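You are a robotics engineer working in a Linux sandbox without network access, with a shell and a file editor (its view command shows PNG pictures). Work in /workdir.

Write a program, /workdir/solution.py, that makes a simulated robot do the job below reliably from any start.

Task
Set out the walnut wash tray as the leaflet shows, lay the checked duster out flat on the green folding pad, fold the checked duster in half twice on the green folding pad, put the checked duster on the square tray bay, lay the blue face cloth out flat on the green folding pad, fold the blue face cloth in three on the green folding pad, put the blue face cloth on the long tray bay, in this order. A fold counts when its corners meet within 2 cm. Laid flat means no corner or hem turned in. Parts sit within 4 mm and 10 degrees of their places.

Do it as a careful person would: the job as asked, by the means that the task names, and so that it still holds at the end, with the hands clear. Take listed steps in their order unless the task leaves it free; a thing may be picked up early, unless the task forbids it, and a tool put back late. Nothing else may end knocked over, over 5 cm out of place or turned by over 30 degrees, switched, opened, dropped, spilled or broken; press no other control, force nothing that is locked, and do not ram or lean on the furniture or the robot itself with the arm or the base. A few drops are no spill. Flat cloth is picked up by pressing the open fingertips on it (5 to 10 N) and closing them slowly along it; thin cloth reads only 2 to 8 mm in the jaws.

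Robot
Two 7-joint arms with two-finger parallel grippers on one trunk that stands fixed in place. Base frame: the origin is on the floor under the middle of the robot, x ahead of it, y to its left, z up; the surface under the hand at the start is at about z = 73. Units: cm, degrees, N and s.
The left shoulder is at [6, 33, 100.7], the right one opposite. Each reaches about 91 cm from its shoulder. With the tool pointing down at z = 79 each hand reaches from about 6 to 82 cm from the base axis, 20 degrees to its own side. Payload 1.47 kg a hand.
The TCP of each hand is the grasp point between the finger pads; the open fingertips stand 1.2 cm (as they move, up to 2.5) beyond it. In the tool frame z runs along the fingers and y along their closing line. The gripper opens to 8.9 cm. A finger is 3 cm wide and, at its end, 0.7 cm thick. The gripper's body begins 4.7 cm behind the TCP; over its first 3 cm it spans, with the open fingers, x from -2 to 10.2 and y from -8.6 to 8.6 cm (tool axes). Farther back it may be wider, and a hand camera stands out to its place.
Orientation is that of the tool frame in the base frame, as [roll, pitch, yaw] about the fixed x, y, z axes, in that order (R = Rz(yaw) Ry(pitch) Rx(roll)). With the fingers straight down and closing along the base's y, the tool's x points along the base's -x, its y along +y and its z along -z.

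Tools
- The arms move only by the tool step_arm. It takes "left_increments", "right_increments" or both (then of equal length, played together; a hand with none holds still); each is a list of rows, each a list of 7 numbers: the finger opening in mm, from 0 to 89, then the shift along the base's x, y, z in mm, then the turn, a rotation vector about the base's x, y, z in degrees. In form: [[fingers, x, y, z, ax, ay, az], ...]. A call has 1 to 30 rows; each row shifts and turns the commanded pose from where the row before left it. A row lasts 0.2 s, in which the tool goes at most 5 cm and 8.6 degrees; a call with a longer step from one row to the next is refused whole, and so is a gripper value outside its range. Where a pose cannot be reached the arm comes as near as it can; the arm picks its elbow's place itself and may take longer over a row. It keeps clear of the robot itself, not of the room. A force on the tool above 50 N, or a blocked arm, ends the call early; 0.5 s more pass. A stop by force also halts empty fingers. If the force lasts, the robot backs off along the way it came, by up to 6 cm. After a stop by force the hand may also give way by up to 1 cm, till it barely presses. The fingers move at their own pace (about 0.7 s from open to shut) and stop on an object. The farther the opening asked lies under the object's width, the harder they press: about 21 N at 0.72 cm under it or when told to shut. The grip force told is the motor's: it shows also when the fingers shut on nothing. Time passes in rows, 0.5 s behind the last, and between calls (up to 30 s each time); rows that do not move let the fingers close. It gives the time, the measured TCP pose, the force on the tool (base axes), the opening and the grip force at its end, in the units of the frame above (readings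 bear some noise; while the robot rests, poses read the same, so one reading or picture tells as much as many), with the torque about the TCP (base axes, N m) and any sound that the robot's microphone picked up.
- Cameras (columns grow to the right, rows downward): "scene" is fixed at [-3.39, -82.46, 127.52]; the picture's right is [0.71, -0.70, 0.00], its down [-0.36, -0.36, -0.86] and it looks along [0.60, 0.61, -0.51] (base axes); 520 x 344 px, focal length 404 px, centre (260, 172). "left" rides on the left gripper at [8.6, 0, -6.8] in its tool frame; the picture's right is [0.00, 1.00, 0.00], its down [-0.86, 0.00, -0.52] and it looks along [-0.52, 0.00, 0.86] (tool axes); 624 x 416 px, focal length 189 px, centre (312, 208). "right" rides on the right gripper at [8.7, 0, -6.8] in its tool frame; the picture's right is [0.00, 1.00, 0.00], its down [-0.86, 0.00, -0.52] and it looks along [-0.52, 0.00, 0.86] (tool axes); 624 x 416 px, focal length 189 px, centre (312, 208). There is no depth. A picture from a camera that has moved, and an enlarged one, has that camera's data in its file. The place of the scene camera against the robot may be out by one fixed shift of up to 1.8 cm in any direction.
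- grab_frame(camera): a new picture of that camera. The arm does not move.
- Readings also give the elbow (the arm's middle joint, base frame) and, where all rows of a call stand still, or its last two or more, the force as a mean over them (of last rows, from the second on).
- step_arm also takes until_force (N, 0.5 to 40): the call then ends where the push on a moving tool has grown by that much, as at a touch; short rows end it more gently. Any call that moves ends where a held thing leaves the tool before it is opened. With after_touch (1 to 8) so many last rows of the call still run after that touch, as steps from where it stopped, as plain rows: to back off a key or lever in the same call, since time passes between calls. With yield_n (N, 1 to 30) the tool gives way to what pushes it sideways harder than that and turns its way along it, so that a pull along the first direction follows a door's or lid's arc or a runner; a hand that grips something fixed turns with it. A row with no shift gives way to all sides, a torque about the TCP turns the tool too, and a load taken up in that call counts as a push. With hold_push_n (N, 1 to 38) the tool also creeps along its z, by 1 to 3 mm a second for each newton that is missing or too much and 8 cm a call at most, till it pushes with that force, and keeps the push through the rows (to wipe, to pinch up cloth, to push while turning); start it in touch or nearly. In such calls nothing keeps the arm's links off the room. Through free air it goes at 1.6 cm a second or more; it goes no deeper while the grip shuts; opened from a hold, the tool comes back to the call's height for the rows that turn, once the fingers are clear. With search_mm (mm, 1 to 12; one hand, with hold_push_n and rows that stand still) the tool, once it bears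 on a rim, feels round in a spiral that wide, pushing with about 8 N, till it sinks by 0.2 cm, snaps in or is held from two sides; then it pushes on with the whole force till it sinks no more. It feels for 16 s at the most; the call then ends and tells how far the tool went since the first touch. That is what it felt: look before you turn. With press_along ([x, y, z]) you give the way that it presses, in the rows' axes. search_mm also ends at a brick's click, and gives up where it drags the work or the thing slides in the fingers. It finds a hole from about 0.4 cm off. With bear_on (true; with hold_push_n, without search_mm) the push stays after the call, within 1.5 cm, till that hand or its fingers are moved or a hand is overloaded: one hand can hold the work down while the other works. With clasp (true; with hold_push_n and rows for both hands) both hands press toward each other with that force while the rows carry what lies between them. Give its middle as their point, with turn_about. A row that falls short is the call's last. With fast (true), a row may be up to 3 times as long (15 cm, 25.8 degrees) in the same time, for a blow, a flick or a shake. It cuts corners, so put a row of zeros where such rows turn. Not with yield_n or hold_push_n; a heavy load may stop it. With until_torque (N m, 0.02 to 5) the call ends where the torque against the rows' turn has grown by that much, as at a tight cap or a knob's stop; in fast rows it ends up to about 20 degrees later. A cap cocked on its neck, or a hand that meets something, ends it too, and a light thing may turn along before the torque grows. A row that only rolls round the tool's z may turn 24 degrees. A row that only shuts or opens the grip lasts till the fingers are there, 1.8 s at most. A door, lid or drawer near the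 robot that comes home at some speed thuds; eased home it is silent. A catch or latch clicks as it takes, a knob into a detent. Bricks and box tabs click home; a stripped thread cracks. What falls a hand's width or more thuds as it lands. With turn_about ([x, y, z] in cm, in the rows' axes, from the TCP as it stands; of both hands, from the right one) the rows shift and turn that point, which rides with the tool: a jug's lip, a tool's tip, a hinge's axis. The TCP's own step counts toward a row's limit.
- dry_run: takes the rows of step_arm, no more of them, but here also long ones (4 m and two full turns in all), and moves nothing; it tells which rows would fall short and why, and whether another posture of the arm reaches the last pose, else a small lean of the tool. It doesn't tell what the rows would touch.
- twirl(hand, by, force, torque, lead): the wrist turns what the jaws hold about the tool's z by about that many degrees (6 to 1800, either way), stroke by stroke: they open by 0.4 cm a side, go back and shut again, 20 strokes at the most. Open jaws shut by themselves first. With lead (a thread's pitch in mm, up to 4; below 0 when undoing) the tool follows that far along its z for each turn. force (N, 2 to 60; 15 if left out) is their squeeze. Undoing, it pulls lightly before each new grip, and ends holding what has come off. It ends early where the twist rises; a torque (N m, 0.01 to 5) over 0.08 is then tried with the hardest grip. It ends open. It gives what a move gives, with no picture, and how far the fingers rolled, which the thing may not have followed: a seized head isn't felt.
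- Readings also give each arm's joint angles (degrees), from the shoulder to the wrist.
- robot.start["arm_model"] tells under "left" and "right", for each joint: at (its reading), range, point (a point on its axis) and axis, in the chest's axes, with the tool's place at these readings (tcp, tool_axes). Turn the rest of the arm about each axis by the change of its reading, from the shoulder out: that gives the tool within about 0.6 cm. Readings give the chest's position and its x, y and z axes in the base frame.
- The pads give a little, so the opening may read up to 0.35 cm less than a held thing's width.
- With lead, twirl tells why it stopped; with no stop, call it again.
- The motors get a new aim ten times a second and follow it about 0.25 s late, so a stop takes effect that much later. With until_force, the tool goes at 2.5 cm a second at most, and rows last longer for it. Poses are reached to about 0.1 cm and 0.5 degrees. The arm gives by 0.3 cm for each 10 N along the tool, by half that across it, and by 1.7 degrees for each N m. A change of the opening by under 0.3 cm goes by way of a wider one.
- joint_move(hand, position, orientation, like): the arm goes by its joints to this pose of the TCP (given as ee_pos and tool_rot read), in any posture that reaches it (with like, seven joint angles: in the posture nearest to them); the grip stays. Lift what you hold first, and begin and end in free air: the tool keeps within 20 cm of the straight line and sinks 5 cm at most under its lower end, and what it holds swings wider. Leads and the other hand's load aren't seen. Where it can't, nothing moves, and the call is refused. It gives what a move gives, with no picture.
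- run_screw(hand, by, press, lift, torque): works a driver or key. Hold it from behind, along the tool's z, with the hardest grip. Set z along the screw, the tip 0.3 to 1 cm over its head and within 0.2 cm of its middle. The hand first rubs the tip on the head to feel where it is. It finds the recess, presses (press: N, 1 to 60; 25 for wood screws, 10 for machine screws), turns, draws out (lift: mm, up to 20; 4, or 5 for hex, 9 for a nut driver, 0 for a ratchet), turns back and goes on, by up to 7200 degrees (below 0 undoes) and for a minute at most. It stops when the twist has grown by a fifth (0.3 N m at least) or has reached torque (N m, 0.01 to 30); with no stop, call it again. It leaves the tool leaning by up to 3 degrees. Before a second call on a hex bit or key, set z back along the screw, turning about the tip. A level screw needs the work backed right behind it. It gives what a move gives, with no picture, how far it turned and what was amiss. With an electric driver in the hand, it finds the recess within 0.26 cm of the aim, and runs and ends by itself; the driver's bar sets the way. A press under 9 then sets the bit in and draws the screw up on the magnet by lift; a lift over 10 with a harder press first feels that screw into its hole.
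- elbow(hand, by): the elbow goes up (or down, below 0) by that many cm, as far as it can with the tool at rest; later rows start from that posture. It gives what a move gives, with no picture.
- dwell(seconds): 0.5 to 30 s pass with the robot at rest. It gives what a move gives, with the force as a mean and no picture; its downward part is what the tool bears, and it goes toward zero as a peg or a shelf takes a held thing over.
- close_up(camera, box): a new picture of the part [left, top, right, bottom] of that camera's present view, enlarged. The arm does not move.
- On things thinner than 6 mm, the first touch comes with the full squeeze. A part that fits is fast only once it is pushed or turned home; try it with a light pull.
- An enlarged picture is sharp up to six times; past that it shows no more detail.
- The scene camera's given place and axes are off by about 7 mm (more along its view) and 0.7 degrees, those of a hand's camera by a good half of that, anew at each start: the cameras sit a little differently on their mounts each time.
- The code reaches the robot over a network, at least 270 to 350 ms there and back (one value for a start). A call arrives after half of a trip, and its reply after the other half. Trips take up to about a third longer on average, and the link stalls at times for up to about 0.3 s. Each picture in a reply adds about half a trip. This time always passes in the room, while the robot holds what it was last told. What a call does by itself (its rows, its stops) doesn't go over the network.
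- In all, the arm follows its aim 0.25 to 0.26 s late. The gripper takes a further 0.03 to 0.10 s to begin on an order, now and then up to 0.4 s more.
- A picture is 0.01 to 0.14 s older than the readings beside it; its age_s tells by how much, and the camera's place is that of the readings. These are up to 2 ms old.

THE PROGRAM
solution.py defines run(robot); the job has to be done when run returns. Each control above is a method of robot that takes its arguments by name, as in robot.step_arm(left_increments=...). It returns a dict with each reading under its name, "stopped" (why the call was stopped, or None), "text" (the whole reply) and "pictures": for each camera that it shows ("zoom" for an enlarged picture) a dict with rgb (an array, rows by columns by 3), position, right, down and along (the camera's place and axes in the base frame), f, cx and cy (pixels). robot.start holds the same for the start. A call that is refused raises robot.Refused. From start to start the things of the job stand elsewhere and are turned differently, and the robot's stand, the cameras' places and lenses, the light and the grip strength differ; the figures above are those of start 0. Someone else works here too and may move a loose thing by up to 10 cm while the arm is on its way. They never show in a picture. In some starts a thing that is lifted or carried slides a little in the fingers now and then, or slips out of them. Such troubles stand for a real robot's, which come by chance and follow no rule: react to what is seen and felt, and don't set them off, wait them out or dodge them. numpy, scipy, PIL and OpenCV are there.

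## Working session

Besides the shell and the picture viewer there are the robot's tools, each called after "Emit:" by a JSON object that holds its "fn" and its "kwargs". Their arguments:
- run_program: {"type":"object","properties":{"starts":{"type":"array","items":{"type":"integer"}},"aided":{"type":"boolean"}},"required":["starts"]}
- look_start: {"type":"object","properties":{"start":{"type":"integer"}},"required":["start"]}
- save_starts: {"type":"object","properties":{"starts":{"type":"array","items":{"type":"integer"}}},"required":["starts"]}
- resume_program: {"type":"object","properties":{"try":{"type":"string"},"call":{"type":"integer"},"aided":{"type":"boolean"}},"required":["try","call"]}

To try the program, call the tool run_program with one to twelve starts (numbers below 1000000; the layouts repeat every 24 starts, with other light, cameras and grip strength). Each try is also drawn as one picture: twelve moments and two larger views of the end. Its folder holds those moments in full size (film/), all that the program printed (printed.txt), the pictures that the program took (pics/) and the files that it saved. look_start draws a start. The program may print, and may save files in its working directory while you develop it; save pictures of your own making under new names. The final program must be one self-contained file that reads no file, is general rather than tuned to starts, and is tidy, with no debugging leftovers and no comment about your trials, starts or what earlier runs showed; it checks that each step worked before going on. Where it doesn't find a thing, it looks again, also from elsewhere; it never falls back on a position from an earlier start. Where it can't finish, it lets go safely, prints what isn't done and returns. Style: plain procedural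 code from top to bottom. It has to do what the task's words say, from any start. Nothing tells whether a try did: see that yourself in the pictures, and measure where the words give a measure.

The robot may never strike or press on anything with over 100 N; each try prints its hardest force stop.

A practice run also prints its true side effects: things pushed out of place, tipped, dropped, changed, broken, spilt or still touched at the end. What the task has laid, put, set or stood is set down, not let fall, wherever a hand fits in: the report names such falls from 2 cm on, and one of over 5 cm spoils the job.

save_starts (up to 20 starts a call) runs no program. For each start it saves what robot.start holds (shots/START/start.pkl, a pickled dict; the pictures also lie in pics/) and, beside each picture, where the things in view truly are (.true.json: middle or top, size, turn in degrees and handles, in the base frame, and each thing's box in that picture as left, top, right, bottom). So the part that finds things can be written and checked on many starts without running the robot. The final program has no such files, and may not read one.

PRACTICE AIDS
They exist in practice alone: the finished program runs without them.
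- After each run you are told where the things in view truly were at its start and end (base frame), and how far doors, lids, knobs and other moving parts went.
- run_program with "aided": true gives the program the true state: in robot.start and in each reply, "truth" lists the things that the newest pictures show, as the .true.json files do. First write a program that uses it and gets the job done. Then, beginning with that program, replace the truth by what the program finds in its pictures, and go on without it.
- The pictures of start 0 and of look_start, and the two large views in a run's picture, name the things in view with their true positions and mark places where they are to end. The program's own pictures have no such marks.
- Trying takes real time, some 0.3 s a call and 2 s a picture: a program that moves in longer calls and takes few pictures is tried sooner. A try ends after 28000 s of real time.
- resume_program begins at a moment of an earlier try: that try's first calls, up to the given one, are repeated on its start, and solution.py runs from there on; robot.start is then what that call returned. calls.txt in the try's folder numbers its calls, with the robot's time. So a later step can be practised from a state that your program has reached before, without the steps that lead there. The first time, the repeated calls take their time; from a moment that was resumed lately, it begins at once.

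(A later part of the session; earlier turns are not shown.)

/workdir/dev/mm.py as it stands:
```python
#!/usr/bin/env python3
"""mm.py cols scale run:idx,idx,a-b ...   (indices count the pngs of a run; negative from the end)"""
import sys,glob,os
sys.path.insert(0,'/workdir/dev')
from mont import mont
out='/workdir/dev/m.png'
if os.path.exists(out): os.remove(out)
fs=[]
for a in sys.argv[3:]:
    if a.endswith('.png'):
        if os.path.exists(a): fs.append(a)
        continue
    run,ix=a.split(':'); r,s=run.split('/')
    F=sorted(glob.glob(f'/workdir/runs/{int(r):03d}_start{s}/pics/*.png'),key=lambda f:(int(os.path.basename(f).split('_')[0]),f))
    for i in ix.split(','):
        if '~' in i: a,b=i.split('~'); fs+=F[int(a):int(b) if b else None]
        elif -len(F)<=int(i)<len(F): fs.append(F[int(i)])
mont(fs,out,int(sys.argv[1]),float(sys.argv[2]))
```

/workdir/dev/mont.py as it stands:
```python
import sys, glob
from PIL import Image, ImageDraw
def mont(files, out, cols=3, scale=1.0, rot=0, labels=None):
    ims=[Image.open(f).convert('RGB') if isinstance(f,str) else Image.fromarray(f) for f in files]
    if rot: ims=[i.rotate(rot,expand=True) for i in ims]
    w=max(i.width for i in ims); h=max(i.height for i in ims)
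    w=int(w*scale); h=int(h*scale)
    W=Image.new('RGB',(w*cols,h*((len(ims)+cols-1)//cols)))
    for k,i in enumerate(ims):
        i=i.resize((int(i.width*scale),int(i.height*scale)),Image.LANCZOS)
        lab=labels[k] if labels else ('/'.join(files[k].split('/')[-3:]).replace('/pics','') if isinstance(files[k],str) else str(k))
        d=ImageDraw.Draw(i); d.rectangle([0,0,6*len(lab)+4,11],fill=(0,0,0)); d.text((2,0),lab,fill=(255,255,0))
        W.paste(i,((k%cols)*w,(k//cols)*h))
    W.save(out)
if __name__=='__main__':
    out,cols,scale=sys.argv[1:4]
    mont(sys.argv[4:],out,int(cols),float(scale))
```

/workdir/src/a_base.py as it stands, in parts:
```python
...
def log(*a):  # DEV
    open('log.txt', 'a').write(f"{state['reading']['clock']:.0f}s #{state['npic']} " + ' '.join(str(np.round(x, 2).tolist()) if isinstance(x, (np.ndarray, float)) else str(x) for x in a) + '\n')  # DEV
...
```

```bash
cd /workdir; cat > dev/seq.sh <<'E'
#!/bin/bash
for d in /workdir/runs/$1_start*; do echo "${d##*start}: $(grep -E "LOOK|RELAY|HEAP|FOLD|TROUBLE|SMOOTH|taut|Error|Trouble:" $d/log.txt | awk '{if($3=="LOOK") printf "%s(%s) ",$2,$5; else if ($3=="TROUBLE") printf "T<%s %s %s %s> ",$5,$6,$7,$8; else if ($3=="[taut]") printf "t "; else if ($1 ~ /^[0-9]/) printf "%s%s ",substr($3,1,1),($3=="SMOOTH"?$4:""); else printf "!!%s",$0}' | cut -c1-600)"; done
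E
chmod +x dev/seq.sh; dev/seq.sh 015; grep -h -E "short|early" runs/015*/log.txt | cut -c1-260
```

```text
0: #13(189) H t #24(596) R #25(625) R T<hem was not caught> #26(654) R #27(716) R #28(723) S0 #30(755) S1 #32(759) R #33(721) S0 #35(770) S1 #37(770) F #40(395) #43(244) !!<run_path>.Trouble: the checked duster was not caught
1: #13(131) H t #24(547) R #25(527) H t #33(538) R T<hem was not caught> #34(535) H t #42(501) R #43(484) 
10: #13(164) #14(161) H t #22(561) R #23(679) R #24(713) S1 #26(699) S0 #28(714) R #29(732) S1 #31(743) S0 #33(771) R T<hem was not caught> #34(759) R T<hem was not caught> #35(737) R #36(729) S1 #38(730) S0 #40(766) F #43(389) #46(252) !!<run_path>.Trouble: the left hand did not get there
2: 
21: T<in row 15 (right> !!<run_path>.Trouble: the orange shower gel bottle has slid down in the jaws, or met something
22: T<green shampoo bottle has> 
23: T<in row 7 (right> 
3: #13(141) H t #21(472) R #22(590) S1 #24(587) S0 #26(621) R #27(598) S1 #29(600) S0 #31(618) R #32(595) S1 #34(599) S0 #36(630) R #37(611) S1 #39(617) S0 #41(612) R #42(596) S1 #44(592) F #47(226) #50(234) 
4: #13(152) H t #21(658) R T<hem was not caught> #22(685) R T<hem was not caught> #23(683) R #24(716) S0 #26(773) F #29(392) !!<run_path>.Trouble: the fold was not caught
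5: #13(176) #14(173) H t t #26(299) H t #34(459) R #35(544) R #36(598) S0 #38(608) S1 #40(611) R T<in row 8 (right> #41(334) H t #49(529) 
6: #13(180) #14(181) H t #24(437) R #25(562) R T<hem was not caught> #26(553) H t #34(685) S1 #36(718) S0 #38(752) F #41(385) #44(230) !!<run_path>.Trouble: the checked duster was not caught
7: #13(137) H t #27(484) R #28(550) R #29(567) S1 #31(577) S0 #33(591) R #34(578) S1 #36(600) S0 #38(622) R #39(601) S1 #41(598) S0 #43(625) R #44(589) F !!<run_path>.Trouble: the fold was not caught
508s #47 early chest axes: [[1.0, 0.0, 0.0], [0.0, 1.0, 0.0], [0.0, 0.0, 1.0]]
510s #47 early chest axes: [[1.0, 0.0, 0.0], [0.0, 1.0, 0.0], [0.0, 0.0, 1.0]]
511s #47 early chest axes: [[1.0, 0.0, 0.0], [0.0, 1.0, 0.0], [0.0, 0.0, 1.0]]
512s #47 early chest axes: [[1.0, 0.0, 0.0], [0.0, 1.0, 0.0], [0.0, 0.0, 1.0]]
514s #47 early chest axes: [[1.0, 0.0, 0.0], [0.0, 1.0, 0.0], [0.0, 0.0, 1.0]]
515s #47 early chest axes: [[1.0, 0.0, 0.0001], [0.0, 1.0, 0.0], [-0.0001, 0.0, 1.0]]
515s #47 short left [34.82, -15.59, 76.81, 270.06, 0.02, -15.66, 0.0] [37.91, -15.65, 80.54] [268.66, -1.27, -17.18] [175.8, -53.4, -114.7, 110.7, -56.6, 41.3, 176.4]
```

```bash
cd /workdir; grep -E "LOOK|TRUE|hem " runs/015_start0/log.txt | cut -c1-210 | sed 's/ K \[.*//' | tail -34; python3 dev/mm.py 5 0.5 15/0:23~45
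```

```text
60s #13 LOOK area 189 sides [15.6, 12.3, 12.2, 16.3] gaps [2.8, 0.1, 0.8, 0.7] mid [-8.0, 30.9]
60s #13 TRUE [[-16.1, 24.2, -0.2], [-5.3, 23.5, 1.0], [-2.5, 38.6, 2.0], [-11.0, 38.2, 0.5]] top 5.5
176s #24 LOOK area 596 sides [21.5, 24.9, 27.4, 24.4] gaps [0.4, 1.4, 1.8, 0.6] mid [1.6, -2.9]
176s #24 TRUE [[-8.4, 9.6, 0.1], [-8.8, -15.2, 0.7], [12.1, -13.5, 1.0], [13.5, 13.2, 1.0]] top 3.1
176s #24 hem (4.2, [[-8.0, 10.0], [-10.0, -15.0]])
210s #25 LOOK area 625 sides [25.0, 25.5, 24.1, 25.7] gaps [0.2, 0.4, 1.8, 0.1] mid [0.1, 0.7]
210s #25 TRUE [[-12.6, 12.6, 0.1], [-11.9, -12.1, 0.1], [10.8, -9.9, 0.1], [12.7, 13.4, 0.3]] top 3.6
210s #25 hem (3.4, [[13.0, 14.0], [-13.0, 13.0]])
231s #25 TROUBLE the hem was not caught
239s #26 LOOK area 654 sides [25.1, 25.8, 25.2, 26.3] gaps [0.1, 0.4, 2.1, 0.2] mid [-0.2, 1.0]
239s #26 TRUE [[-14.0, 13.3, 0.1], [-12.7, -11.7, 0.2], [12.3, -8.4, 1.5], [12.1, 14.4, 0.4]] top 2.9
239s #26 hem (5.1, [[13.0, 15.0], [-14.0, 13.0]])
283s #27 LOOK area 716 sides [26.4, 27.7, 26.7, 26.9] gaps [0.6, 0.7, 2.2, 0.3] mid [-0.2, -0.6]
283s #27 TRUE [[-13.1, 12.3, 0.1], [-13.0, -13.3, 1.0], [12.2, -14.2, 0.1], [10.8, 12.7, 0.1]] top 1.8
283s #27 hem (3.9, [[-13.0, -14.0], [12.0, -14.0]])
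322s #28 LOOK area 723 sides [27.2, 28.0, 27.7, 24.9] gaps [0.5, 0.6, 1.1, 0.3] mid [-0.1, 0.3]
322s #28 TRUE [[-13.5, 12.2, 0.5], [-14.7, -12.7, 0.2], [12.7, -12.6, 0.1], [12.8, 14.1, 0.4]] top 1.8
336s #30 LOOK area 755 sides [27.6, 27.9, 27.3, 27.4] gaps [1.0, 0.6, 0.4, 0.3] mid [2.1, 0.3]
336s #30 TRUE [[-11.0, 12.5, 1.5], [-11.8, -13.0, 0.5], [15.7, -13.1, 0.1], [15.9, 14.0, 0.1]] top 1.5
349s #32 LOOK area 759 sides [27.3, 27.8, 27.8, 27.5] gaps [1.0, 0.4, 0.6, 0.4] mid [-0.3, 0.6]
349s #32 TRUE [[-13.9, 12.5, 0.1], [-14.3, -12.9, 0.2], [13.4, -12.7, 0.1], [13.0, 14.7, 0.1]] top 1.6
349s #32 hem (0.8, [[14.0, -13.0], [13.0, 15.0]])
383s #33 LOOK area 721 sides [26.0, 28.0, 25.7, 27.8] gaps [0.2, 0.9, 0.1, 1.1] mid [0.4, -0.3]
383s #33 TRUE [[-12.5, 12.2, 0.1], [-12.1, -14.3, 0.3], [12.2, -13.8, 1.0], [14.2, 13.2, 0.2]] top 1.7
396s #35 LOOK area 770 sides [27.7, 27.7, 27.9, 27.6] gaps [0.2, 0.1, 0.9, 0.2] mid [-0.8, -0.1]
396s #35 TRUE [[-15.4, 12.8, 0.1], [-14.1, -14.5, 0.3], [13.0, -12.6, 0.1], [12.2, 14.3, 0.1]] top 1.3
410s #37 LOOK area 770 sides [27.9, 27.8, 27.6, 27.6] gaps [0.3, 0.2, 0.4, 0.1] mid [1.4, -0.1]
410s #37 TRUE [[-13.2, 12.7, 0.1], [-11.6, -14.8, 0.2], [16.0, -12.9, 0.1], [14.6, 14.3, 0.1]] top 0.8
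454s #40 LOOK area 395 sides [14.2, 28.1, 14.1, 27.6] gaps [0.1, 0.2, 0.3, 0.4] mid [0.1, 4.1]
454s #40 TRUE [[-13.6, 10.8, 1.0], [-13.5, -3.0, 1.5], [14.2, -2.7, 0.1], [13.7, 10.8, 0.3]] top 1.5
487s #43 LOOK area 244 sides [14.9, 19.9, 18.8, 13.0] gaps [0.2, 1.1, 4.0, 0.3] mid [8.3, 5.0]
487s #43 TRUE [[1.0, 10.1, 1.2], [0.1, -3.1, 0.2], [13.8, -2.7, 0.1], [13.9, 13.5, 1.8]] top 3.1
```

View /workdir/dev/m.png

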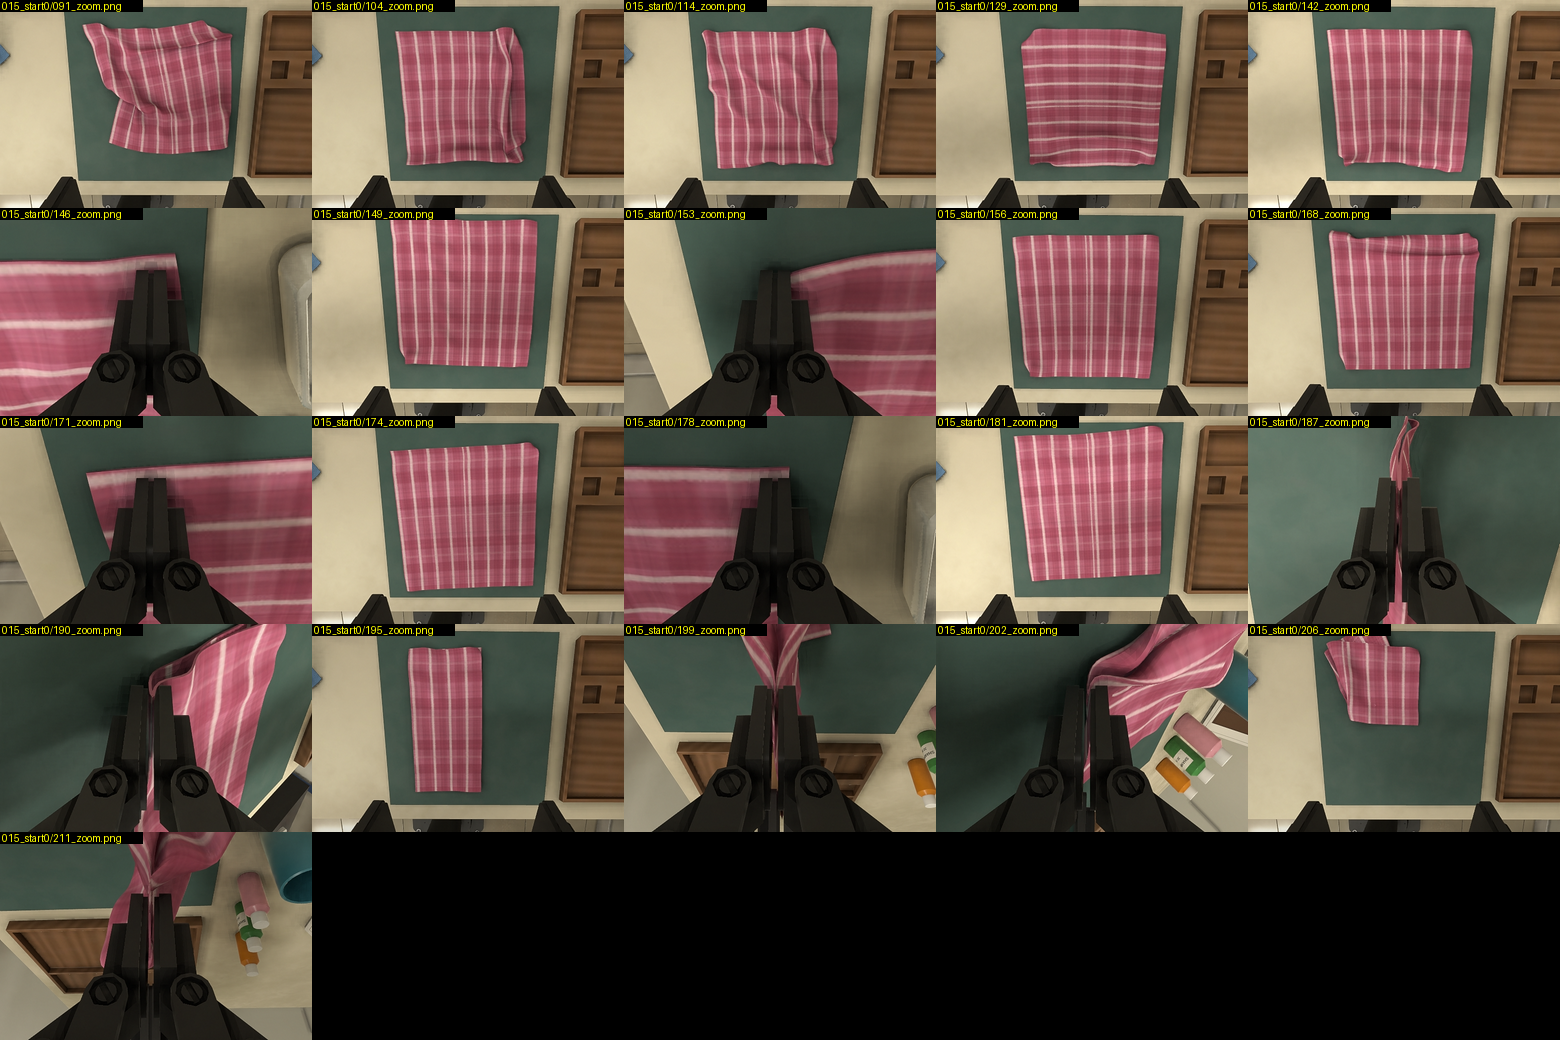

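```bash
cd /workdir; ls; wc -l src/*.py; cat src/a_base.py
```

```text
dev
pics
runs
shots
solution.py
src
src_v14
start0
  458 src/a_base.py
  556 src/b_tray.py
  580 src/c_cloth.py
  116 src/x_exp1.py
   39 src/x_exp2.py
    8 src/x_grip.py
   25 src/x_noise.py
   11 src/x_tray.py
 1793 total
import itertools
import math
import re
from collections import namedtuple
import time, pickle  # DEV

import cv2
import numpy as np
from scipy.ndimage import gaussian_filter1d, map_coordinates
from scipy.optimize import least_squares
from scipy.spatial.transform import Rotation

# Lengths are in cm, angles in degrees, jaw openings in mm.
HANDS = ('left', 'right')
SIDE = {'left': 1, 'right': -1}
OTHER = {'left': 'right', 'right': 'left'}
OUTWARD = {'left': 270, 'right': 90}        # yaw at which a hand's camera is on its outer side
FINGERS_DOWN = np.diag([-1.0, 1.0, -1.0])
CAMERA_PLACE = np.array([8.6, 0.0, -6.8])   # in the tool frame
TIP = 2.5                                   # the fingertips stand this far beyond the TCP
SHORTEST, LONGEST = 19.0, 62.5              # the arm's stretch from shoulder to wrist
TABLE_Z = 73.0
PAD_Z = 73.3
PAD_HALF = 17.0
PAD_COLOUR = np.array([72.0, 88.0, 80.0])   # every picture is balanced so that the pad has this colour
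UP = np.array([0.0, 0.0, 1.0])
AHEAD, LEFT = np.eye(2)

state = {}


class Trouble(Exception):
    """A step did not work."""


def log(*a):  # DEV
    open('log.txt', 'a').write(f"{state['reading']['clock']:.0f}s #{state['npic']} " + ' '.join(str(np.round(x, 2).tolist()) if isinstance(x, (np.ndarray, float)) else str(x) for x in a) + '\n')  # DEV
def tell(tag):  # DEV
    r = state['reading']; log(f"[{tag}] rt={time.time()-state['t0']:.0f} L{r['left_ee_pos']} w{r['left_width']} R{r['right_ee_pos']} w{r['right_width']}")  # DEV
def truth(name):  # DEV
    t = state.get('truth', {}).get(name); return np.array([*t['centre'], t['yaw'], t['tilt']]) if t and 'centre' in t else np.zeros(5)  # DEV
# ---------------------------------------------------------------- geometry

def unit(v):
    return np.asarray(v, float) / max(np.linalg.norm(v), 1e-9)


def norm(v):
    return float(np.linalg.norm(v))


def cross(a, b):
    return a[..., 0] * b[..., 1] - a[..., 1] * b[..., 0]


def left_of(v):
    return np.array([-v[1], v[0]])


def heading(v):
    return math.degrees(math.atan2(v[1], v[0]))


def direction(angle):
    return np.array([math.cos(math.radians(angle)), math.sin(math.radians(angle))])


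def at(xy, z):
    return np.array([xy[0], xy[1], z], float)


def nearest_turn(angle, to, period):
    return to + (angle - to + period / 2) % period - period / 2


# ---------------------------------------------------------------- moving the arms
# An attitude is (yaw, lean x, lean y): the tool is turned by the yaw, which is counted on
# through the wrist's range, and its fingertips are then swung towards the lean's direction.

def tool_axes(attitude):
    lean = Rotation.from_rotvec([attitude[2], -attitude[1], 0], degrees=True)
    return (lean * Rotation.from_euler('z', attitude[0], degrees=True)).as_matrix() @ FINGERS_DOWN


def keep(reply):
    if 'left_ee_pos' in reply:
        state['reading'] = reply
    state['replies'].append({k: v for k, v in reply.items() if k != 'pictures'})  # DEV
    state.setdefault('truth', {}).update({t['name']: t for t in reply.get('truth') or []})  # DEV
    state['npic'] += len(reply.get('pictures') or {})  # DEV
    return reply


def place(hand):
    return np.array(state['reading'][hand + '_ee_pos'], float)


def axes(hand):
    return Rotation.from_euler('xyz', state['reading'][hand + '_tool_rot'], degrees=True).as_matrix()


def jaws(hand):
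    return state['reading'][hand + '_width']


def bearing(hand, point):
    return heading(np.asarray(point)[:2] - state['shoulder'][hand][:2])


def attitude_of(hand):
    """The measured attitude, with the yaw that the wrist's last joint tells."""
    fingers = axes(hand)[:, 2]
    lean = unit(fingers[:2]) * math.degrees(math.acos(np.clip(-fingers[2], -1, 1)))
    turned = Rotation.from_rotvec([-lean[1], lean[0], 0], degrees=True).as_matrix() @ axes(hand) @ FINGERS_DOWN
    wrist = bearing(hand, place(hand)) + 180 + SIDE[hand] * state['reading'][hand + '_joint angles'][6]
    return np.array([nearest_turn(heading(turned[:, 0]), wrist, 360), *lean])


def begin(robot):
    state.clear()
    state.update(robot=robot, reading=robot.start)
    state.update(t0=time.time(), replies=[], npic=0); keep(robot.start)  # DEV
    model, chest = robot.start['arm_model'], np.array(robot.start['chest position'])
    state['shoulder'] = {hand: chest + model[hand]['point'][0] for hand in HANDS}
    state['attitude'] = {hand: attitude_of(hand) for hand in HANDS}
    state['grip'] = {hand: 89 for hand in HANDS}
    state['aim'] = {hand: place(hand) for hand in HANDS}
    state['mount'] = {hand: np.zeros(7) for hand in HANDS}
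    state['gain'] = {hand: np.ones(3) for hand in HANDS}


def stretch(hand, point, attitude):
    """How far the wrist is from the shoulder."""
    fingers = tool_axes(attitude)[:, 2]
    wrist = np.asarray(point) - 24.7 * fingers - state['shoulder'][hand]
    along = wrist @ fingers
    return math.hypot(along, norm(wrist - along * fingers) - 7.6)


def in_reach(hand, point, attitude):
    return SHORTEST < stretch(hand, point, attitude) < LONGEST


def in_range(hand, point, yaw):
    """Whether the wrist can be turned to the yaw there."""
    return abs(yaw - bearing(hand, point) - 180) < 165


def leaned_to_reach(hand, point, attitude):
    """The attitude, leaned away from the shoulder or towards it as far as the point needs."""
    away = np.r_[0, direction(bearing(hand, point))] * (1 if stretch(hand, point, attitude) > 40 else -1)
    for lean in range(0, 80, 2):
        if in_reach(hand, point, attitude + lean * away):
            return attitude + lean * away
    return attitude


def goal(point=None, yaw=None, lean=None, grip=None):
    """Where a hand is to go; what is left out stays as it is."""
    return point, yaw, lean, grip


def waypoints(legs, hands):
    """One pose and opening for each row. A leg maps hands to goals, and may give
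    'step' (cm a row), 'rows' (the least number) and 'ease' (the jaws move along with the rows)."""
    now = {h: np.r_[aim(h), state['attitude'][h], state['grip'][h]] for h in hands}
    points = []
    for leg in legs:
        ends, count = {}, leg.get('rows', 1)
        for h in hands:
            end = now[h].copy()
            for part, value in zip((slice(0, 3), 3, slice(4, 6), 6), leg.get(h, goal())):
                if value is not None:
                    end[part] = value
            end[3:6] = leaned_to_reach(h, end[:3], end[3:6])
            turn = norm(end[3:6] - now[h][3:6])
            count = max(count, math.ceil(norm(end[:3] - now[h][:3]) / leg.get('step', 4.5)), math.ceil(turn / 8))
            ends[h] = end
        for i in range(1, count + 1):
            points.append({h: now[h] + (ends[h] - now[h]) * i / count for h in hands})
            if not leg.get('ease'):
                for h in hands:
                    points[-1][h][6] = ends[h][6]
        now = ends
    return points


def aim(hand):
    """The commanded place, which the measured one scatters about by a millimetre."""
    off = state['aim'][hand] - place(hand)
    return place(hand) + 0.7 * off * (abs(off) < 0.25)


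def increments(points, hands):
    """The rows that lead through the waypoints, and the waypoint that each row belongs to."""
    now = {h: (aim(h), axes(h)) for h in hands}
    rows, owners = {h: [] for h in hands}, []
    for i, point in enumerate(points):
        steps = {}
        for h in hands:
            after = point[h][:3], tool_axes(point[h][3:6])
            turn = Rotation.from_matrix(after[1] @ now[h][1].T).as_rotvec(degrees=True)
            steps[h], now[h] = np.r_[10 * (after[0] - now[h][0]), turn], after
        parts = max(1, *(math.ceil(max(norm(s[:3]) / 49.5, norm(s[3:]) / 8.55)) for s in steps.values()))
        for h in hands:
            rows[h] += [[float(np.clip(point[h][6], 0, 89)), *(steps[h] / parts).tolist()]] * parts
        owners += [i] * parts
    return {h + '_increments': rows[h][:30] for h in hands}, owners[:31]


def move(*legs, **options):
    """Runs the legs. Returns True if a touch that was asked for ended them."""
    hands = [h for h in HANDS if any(h in leg for leg in legs)]
    points = waypoints(legs, hands)
    while points:
        rows, owners = increments(points, hands)
        reply = keep(state['robot'].step_arm(**rows, **options))
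        early = re.search(r'row (\d+)', reply['text'])
        done = min(int(early.group(1)) if early else 30, len(owners))
        last = points[owners[done - 1]]
        for h in hands:
            state['aim'][h], state['attitude'][h], state['grip'][h] = last[h][:3], last[h][3:6], last[h][6]
        stopped = reply['stopped']
        if early and not stopped: log('early', reply['text'].split('\n')[-1][:110])  # DEV
        if stopped and ('as was asked' in stopped or 'it sank' in stopped):
            return True
        if stopped and ('held' in state or 'left the tool' not in stopped):
            for h in hands:
                state['attitude'][h] = attitude_of(h)
            raise Trouble(stopped)
        points = points[owners[done - 1] + 1:] if early or done == len(owners) else points[owners[done]:]
    if 'hold_push_n' not in options:
        for h in hands:
            off = Rotation.from_matrix(axes(h) @ tool_axes(last[h][3:6]).T).magnitude()
            if norm(place(h) - last[h][:3]) > 2 or math.degrees(off) > 8:
                state['attitude'][h] = attitude_of(h)
                log('short', h, last[h], place(h), state['attitude'][h], state['reading'][h + '_joint angles'])  # DEV
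                raise Trouble('the %s hand did not get there' % h)
    return False


def tidy_posture(hand):
    """Brings the elbow up over the line from shoulder to hand, if the arm can."""
    side, angle = SIDE[hand], bearing(hand, place(hand))
    joints = state['reading'][hand + '_joint angles']
    if abs(joints[2]) < 40:
        return
    like = [-side * angle, 0, 0, 120, 0, 60, side * (state['attitude'][hand][0] - angle - 180)]
    try:
        keep(state['robot'].joint_move(hand=hand, position=place(hand).tolist(), like=[float(a) for a in like],
                                       orientation=list(state['reading'][hand + '_tool_rot'])))
    except state['robot'].Refused:
        return
    state['attitude'][hand] = attitude_of(hand)


def yaw_to_close_along(hand, point, closing, prefer):
    """The yaw, within the wrist's range, at which the jaws close along that direction."""
    middle = bearing(hand, point) + 180
    yaw = nearest_turn(heading(closing) + 90, prefer, 180)
    return yaw - 180 * np.sign(yaw - middle) if abs(yaw - middle) > 168 else yaw


def park(hand):
    """A goal that keeps the hand high up and to its own side of the pad."""
    pad = state['pad']
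    return goal([min(pad[0] - 5, 40), pad[1] + 33 * SIDE[hand], 104], OUTWARD[hand], (0, 0), 89)


# ---------------------------------------------------------------- cameras

def project(pic, points):
    d = np.asarray(points, float) - pic['position']
    depth = d @ pic['along']
    return np.stack([pic['cx'] + pic['f'] * (d @ pic['right']) / depth,
                     pic['cy'] + pic['f'] * (d @ pic['down']) / depth], -1)


def rays(pic, pixels):
    pixels = np.asarray(pixels, float)
    return pic['along'] + ((pixels[..., :1] - pic['cx']) * pic['right']
                           + (pixels[..., 1:] - pic['cy']) * pic['down']) / pic['f']


def on_plane(pic, pixels, z):
    d = rays(pic, pixels)
    return (pic['position'] + d * (z - pic['position'][2]) / d[..., 2:])[..., :2]


def triangulate(pics, pixels):
    a, b = np.zeros((3, 3)), np.zeros(3)
    for pic, pixel in zip(pics, pixels):
        d = unit(rays(pic, pixel))
        across = np.eye(3) - np.outer(d, d)
        a += across
        b += across @ pic['position']
    return np.linalg.solve(a, b)


def remounted(pic, mount):
    """The picture with its camera shifted, turned and refocused by the mount's seven errors."""
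    frame = np.stack([pic['right'], pic['down'], pic['along']], 1)
    right, down, along = (frame @ Rotation.from_rotvec(mount[3:6], degrees=True).as_matrix()).T
    return dict(pic, position=pic['position'] + frame @ mount[:3], right=right, down=down, along=along,
                f=pic['f'] * (1 + mount[6] / 100))


def develop(hand, pic):
    pic = dict(pic, **{key: np.array(pic[key], float) for key in ('position', 'right', 'down', 'along')})
    pic['rgb'] = (np.asarray(pic['rgb']) * state['gain'][hand]).astype(np.float32)
    return remounted(pic, state['mount'][hand])


def picture(hand):
    return develop(hand, keep(state['robot'].grab_frame(camera=hand))['pictures'][hand])


def close_up(hand, point, half):
    """An enlarged picture that takes in so many cm above and below the point."""
    frame = axes(hand)
    view = dict(position=place(hand) + frame @ CAMERA_PLACE, right=frame[:, 1], down=frame @ [-0.856, 0, -0.517],
                along=frame @ [-0.517, 0, 0.856], f=189.3, cx=312, cy=208)
    rows = min(half * view['f'] / ((np.asarray(point) - view['position']) @ view['along']), 207)
    size = np.array([1.5 * rows, rows])
    middle = np.clip(project(view, point), size, [624, 416] - size)
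    box = [int(v) for v in np.r_[middle - size, middle + size]]
    return develop(hand, keep(state['robot'].close_up(camera=hand, box=box))['pictures']['zoom'])


def viewpoint(point, height, yaw, tip=20):
    """A goal with the camera straight over the point; tip swings the fingers towards the camera's side."""
    lean = -tip * direction(yaw)
    return goal(np.asarray(point) + height * UP - tool_axes([yaw, *lean]) @ CAMERA_PLACE, yaw, lean, 89)


def sample(pic, image, points):
    """The image's values where the points appear; not a number outside the picture."""
    pixels = project(pic, points) - 0.5
    return map_coordinates(image, [pixels[..., 1], pixels[..., 0]], order=1, cval=np.nan)


def hues(pic, blur=0.8):
    """How much redder and how much bluer than green each pixel is (logarithms), and its green."""
    rgb = cv2.GaussianBlur(pic['rgb'], (0, 0), blur) + 2
    return np.log(rgb[..., 0] / rgb[..., 1]), np.log(rgb[..., 2] / rgb[..., 1]), rgb[..., 1]


def patches(mask, least):
    """The connected parts of the mask that have so many pixels, largest first."""
    count, labels, stats, _ = cv2.connectedComponentsWithStats(mask.astype(np.uint8))
    order = 1 + np.argsort(-stats[1:, cv2.CC_STAT_AREA])
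    return [labels == i for i in order if stats[i, cv2.CC_STAT_AREA] >= least]


def border(mask):
    lines = cv2.findContours(mask.astype(np.uint8), cv2.RETR_EXTERNAL, cv2.CHAIN_APPROX_NONE)[0]
    return max(lines, key=len)[:, 0] + 0.5


def all_pixels(pic):
    rows, columns = pic['rgb'].shape[:2]
    return np.stack(np.meshgrid(np.arange(columns), np.arange(rows)), -1) + 0.5


# ---------------------------------------------------------------- the pad, and the cameras' mounts

def rough_pad(pic):
    """Middle and turn of the dark green square in the picture, or None."""
    red, blue, green = hues(pic, 1.5)
    bright = (green > np.percentile(green, 70)) & (pic['rgb'].max(2) < 250)
    if not bright.any():
        return None
    red, blue, green = red - np.median(red[bright]), blue - np.median(blue[bright]), green / np.median(green[bright])
    for patch in patches((abs(red + 0.27) < 0.13) & (abs(blue - 0.05) < 0.1) & (green > 0.2) & (green < 0.7), 1500):
        middle, size, turn = cv2.minAreaRect(on_plane(pic, border(patch), PAD_Z).astype(np.float32))
        if max(abs(size[0] - 2 * PAD_HALF), abs(size[1] - 2 * PAD_HALF)) < 4:
            return np.array([*middle, nearest_turn(turn, 0, 90)])
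    return None


def pad_edges(pad):
    """Points along the pad's four edges, and their outward normals."""
    normals = np.repeat([direction(pad[2] + 90 * k) for k in range(4)], 40, 0)
    along = np.tile(np.linspace(-16, 16, 40), 4)[:, None]
    return pad[:2] + PAD_HALF * normals + along * normals[:, ::-1] * [-1, 1], normals


def pad_edge_pixels(pic, pad, reach):
    """Where the pad gives way to the table near each edge point, and at which points this is seen."""
    points, normals = pad_edges(pad)
    lines = points[:, None] + normals[:, None] * np.arange(-reach, reach, 0.04)[:, None]
    lines = np.dstack([lines, np.full(lines.shape[:2], PAD_Z)])
    red, green = sample(pic, pic['rgb'][..., 0], lines), sample(pic, pic['rgb'][..., 1], lines)
    inside, outside = red[:, :3].mean(1), red[:, -3:].mean(1)
    seen = np.nonzero((green[:, :3].mean(1) > 1.1 * inside) & (inside > 25) & (outside > 1.8 * inside)
                      & (green[:, -3:].mean(1) > 0.8 * outside))[0]
    half, red, pixels = (inside + outside)[seen] / 2, red[seen], project(pic, lines[seen])
    row, i = np.arange(len(seen)), np.argmax(red > half[:, None], 1).clip(1)
    part = ((half - red[row, i - 1]) / np.maximum(red[row, i] - red[row, i - 1], 1e-3)).clip(0, 1)
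    return pixels[row, i - 1] + (pixels[row, i] - pixels[row, i - 1]) * part[:, None], seen


def fit_mount(pics, pad):
    """The mount errors and the pad's place that best explain the pad's edges in the pictures."""
    fit = np.r_[np.zeros(7), pad, PAD_Z]
    for reach in (1.8, 0.9, 0.7):
        found = [pad_edge_pixels(remounted(pic, fit[:7]), fit[7:10], reach) for pic in pics]

        def misfit(x):
            points, normals = pad_edges(x[7:10])
            gaps = [((on_plane(remounted(pic, x[:7]), pixels, x[10]) - points[seen]) * normals[seen]).sum(1)
                    for pic, (pixels, seen) in zip(pics, found)]
            return np.r_[np.concatenate(gaps) / 0.03, x[:6] / 0.5, x[6] / 2, (x[10] - PAD_Z) / 0.1]

        result = least_squares(misfit, fit, loss='soft_l1')
        fit = result.x
    log('mount', fit, [len(s) for _, s in found], float(np.median(abs(result.fun)) * 0.03))  # DEV
    if min(len(seen) for _, seen in found) < 40 or np.median(abs(result.fun)) > 3:
        raise Trouble('the edges of the pad are not clear')
    return fit[:7], fit[7:10]


def find_pad(hand):
    """Looks down on the table from several places until the pad shows."""
    for x, y in ((42, 0), (42, 15), (42, -15), (32, 0), (52, 0)):
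        move({hand: viewpoint([x, y, PAD_Z], 38, OUTWARD[hand], 15)})
        pad = rough_pad(picture(hand))
        if pad is not None:
            return pad
    raise Trouble('the green pad was not found')


def calibrate(hand):
    """Balances the hand camera's colours on the pad, and finds its mount errors from three views of it."""
    pad, side, pics = state['pad'], SIDE[hand], []
    for shift, height, yaw, tip in (((0, 3 * side), 36, OUTWARD[hand], 15), ((8, 0), 25, 180, -5),
                                    ((0, -3 * side), 32, 360 - OUTWARD[hand], 30)):
        move({hand: viewpoint(at(pad[:2] + shift, PAD_Z), height, yaw, tip)})
        pics.append(picture(hand))
    grid = np.array([at(pad[:2] + [x, y], PAD_Z) for x in range(-10, 11, 2) for y in range(-10, 11, 2)])
    gain = PAD_COLOUR / [np.nanmedian(sample(pics[0], pics[0]['rgb'][..., k], grid)) for k in range(3)]
    pics = [dict(pic, rgb=(pic['rgb'] * gain).astype(np.float32)) for pic in pics]
    state['mount'][hand], state['pad'] = fit_mount(pics, pad)
    state['gain'][hand] = gain


def get_ready():
    """Finds the pad and calibrates both hand cameras on it."""
    move({h: goal([38, 38 * SIDE[h], 104], lean=(0, 0), grip=89) for h in HANDS})
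    move({h: goal(yaw=OUTWARD[h]) for h in HANDS})
    for hand in HANDS:
        tidy_posture(hand)
    state['pad'] = find_pad('left')
    for hand in HANDS:
        calibrate(hand)
        move({hand: park(hand)})
```

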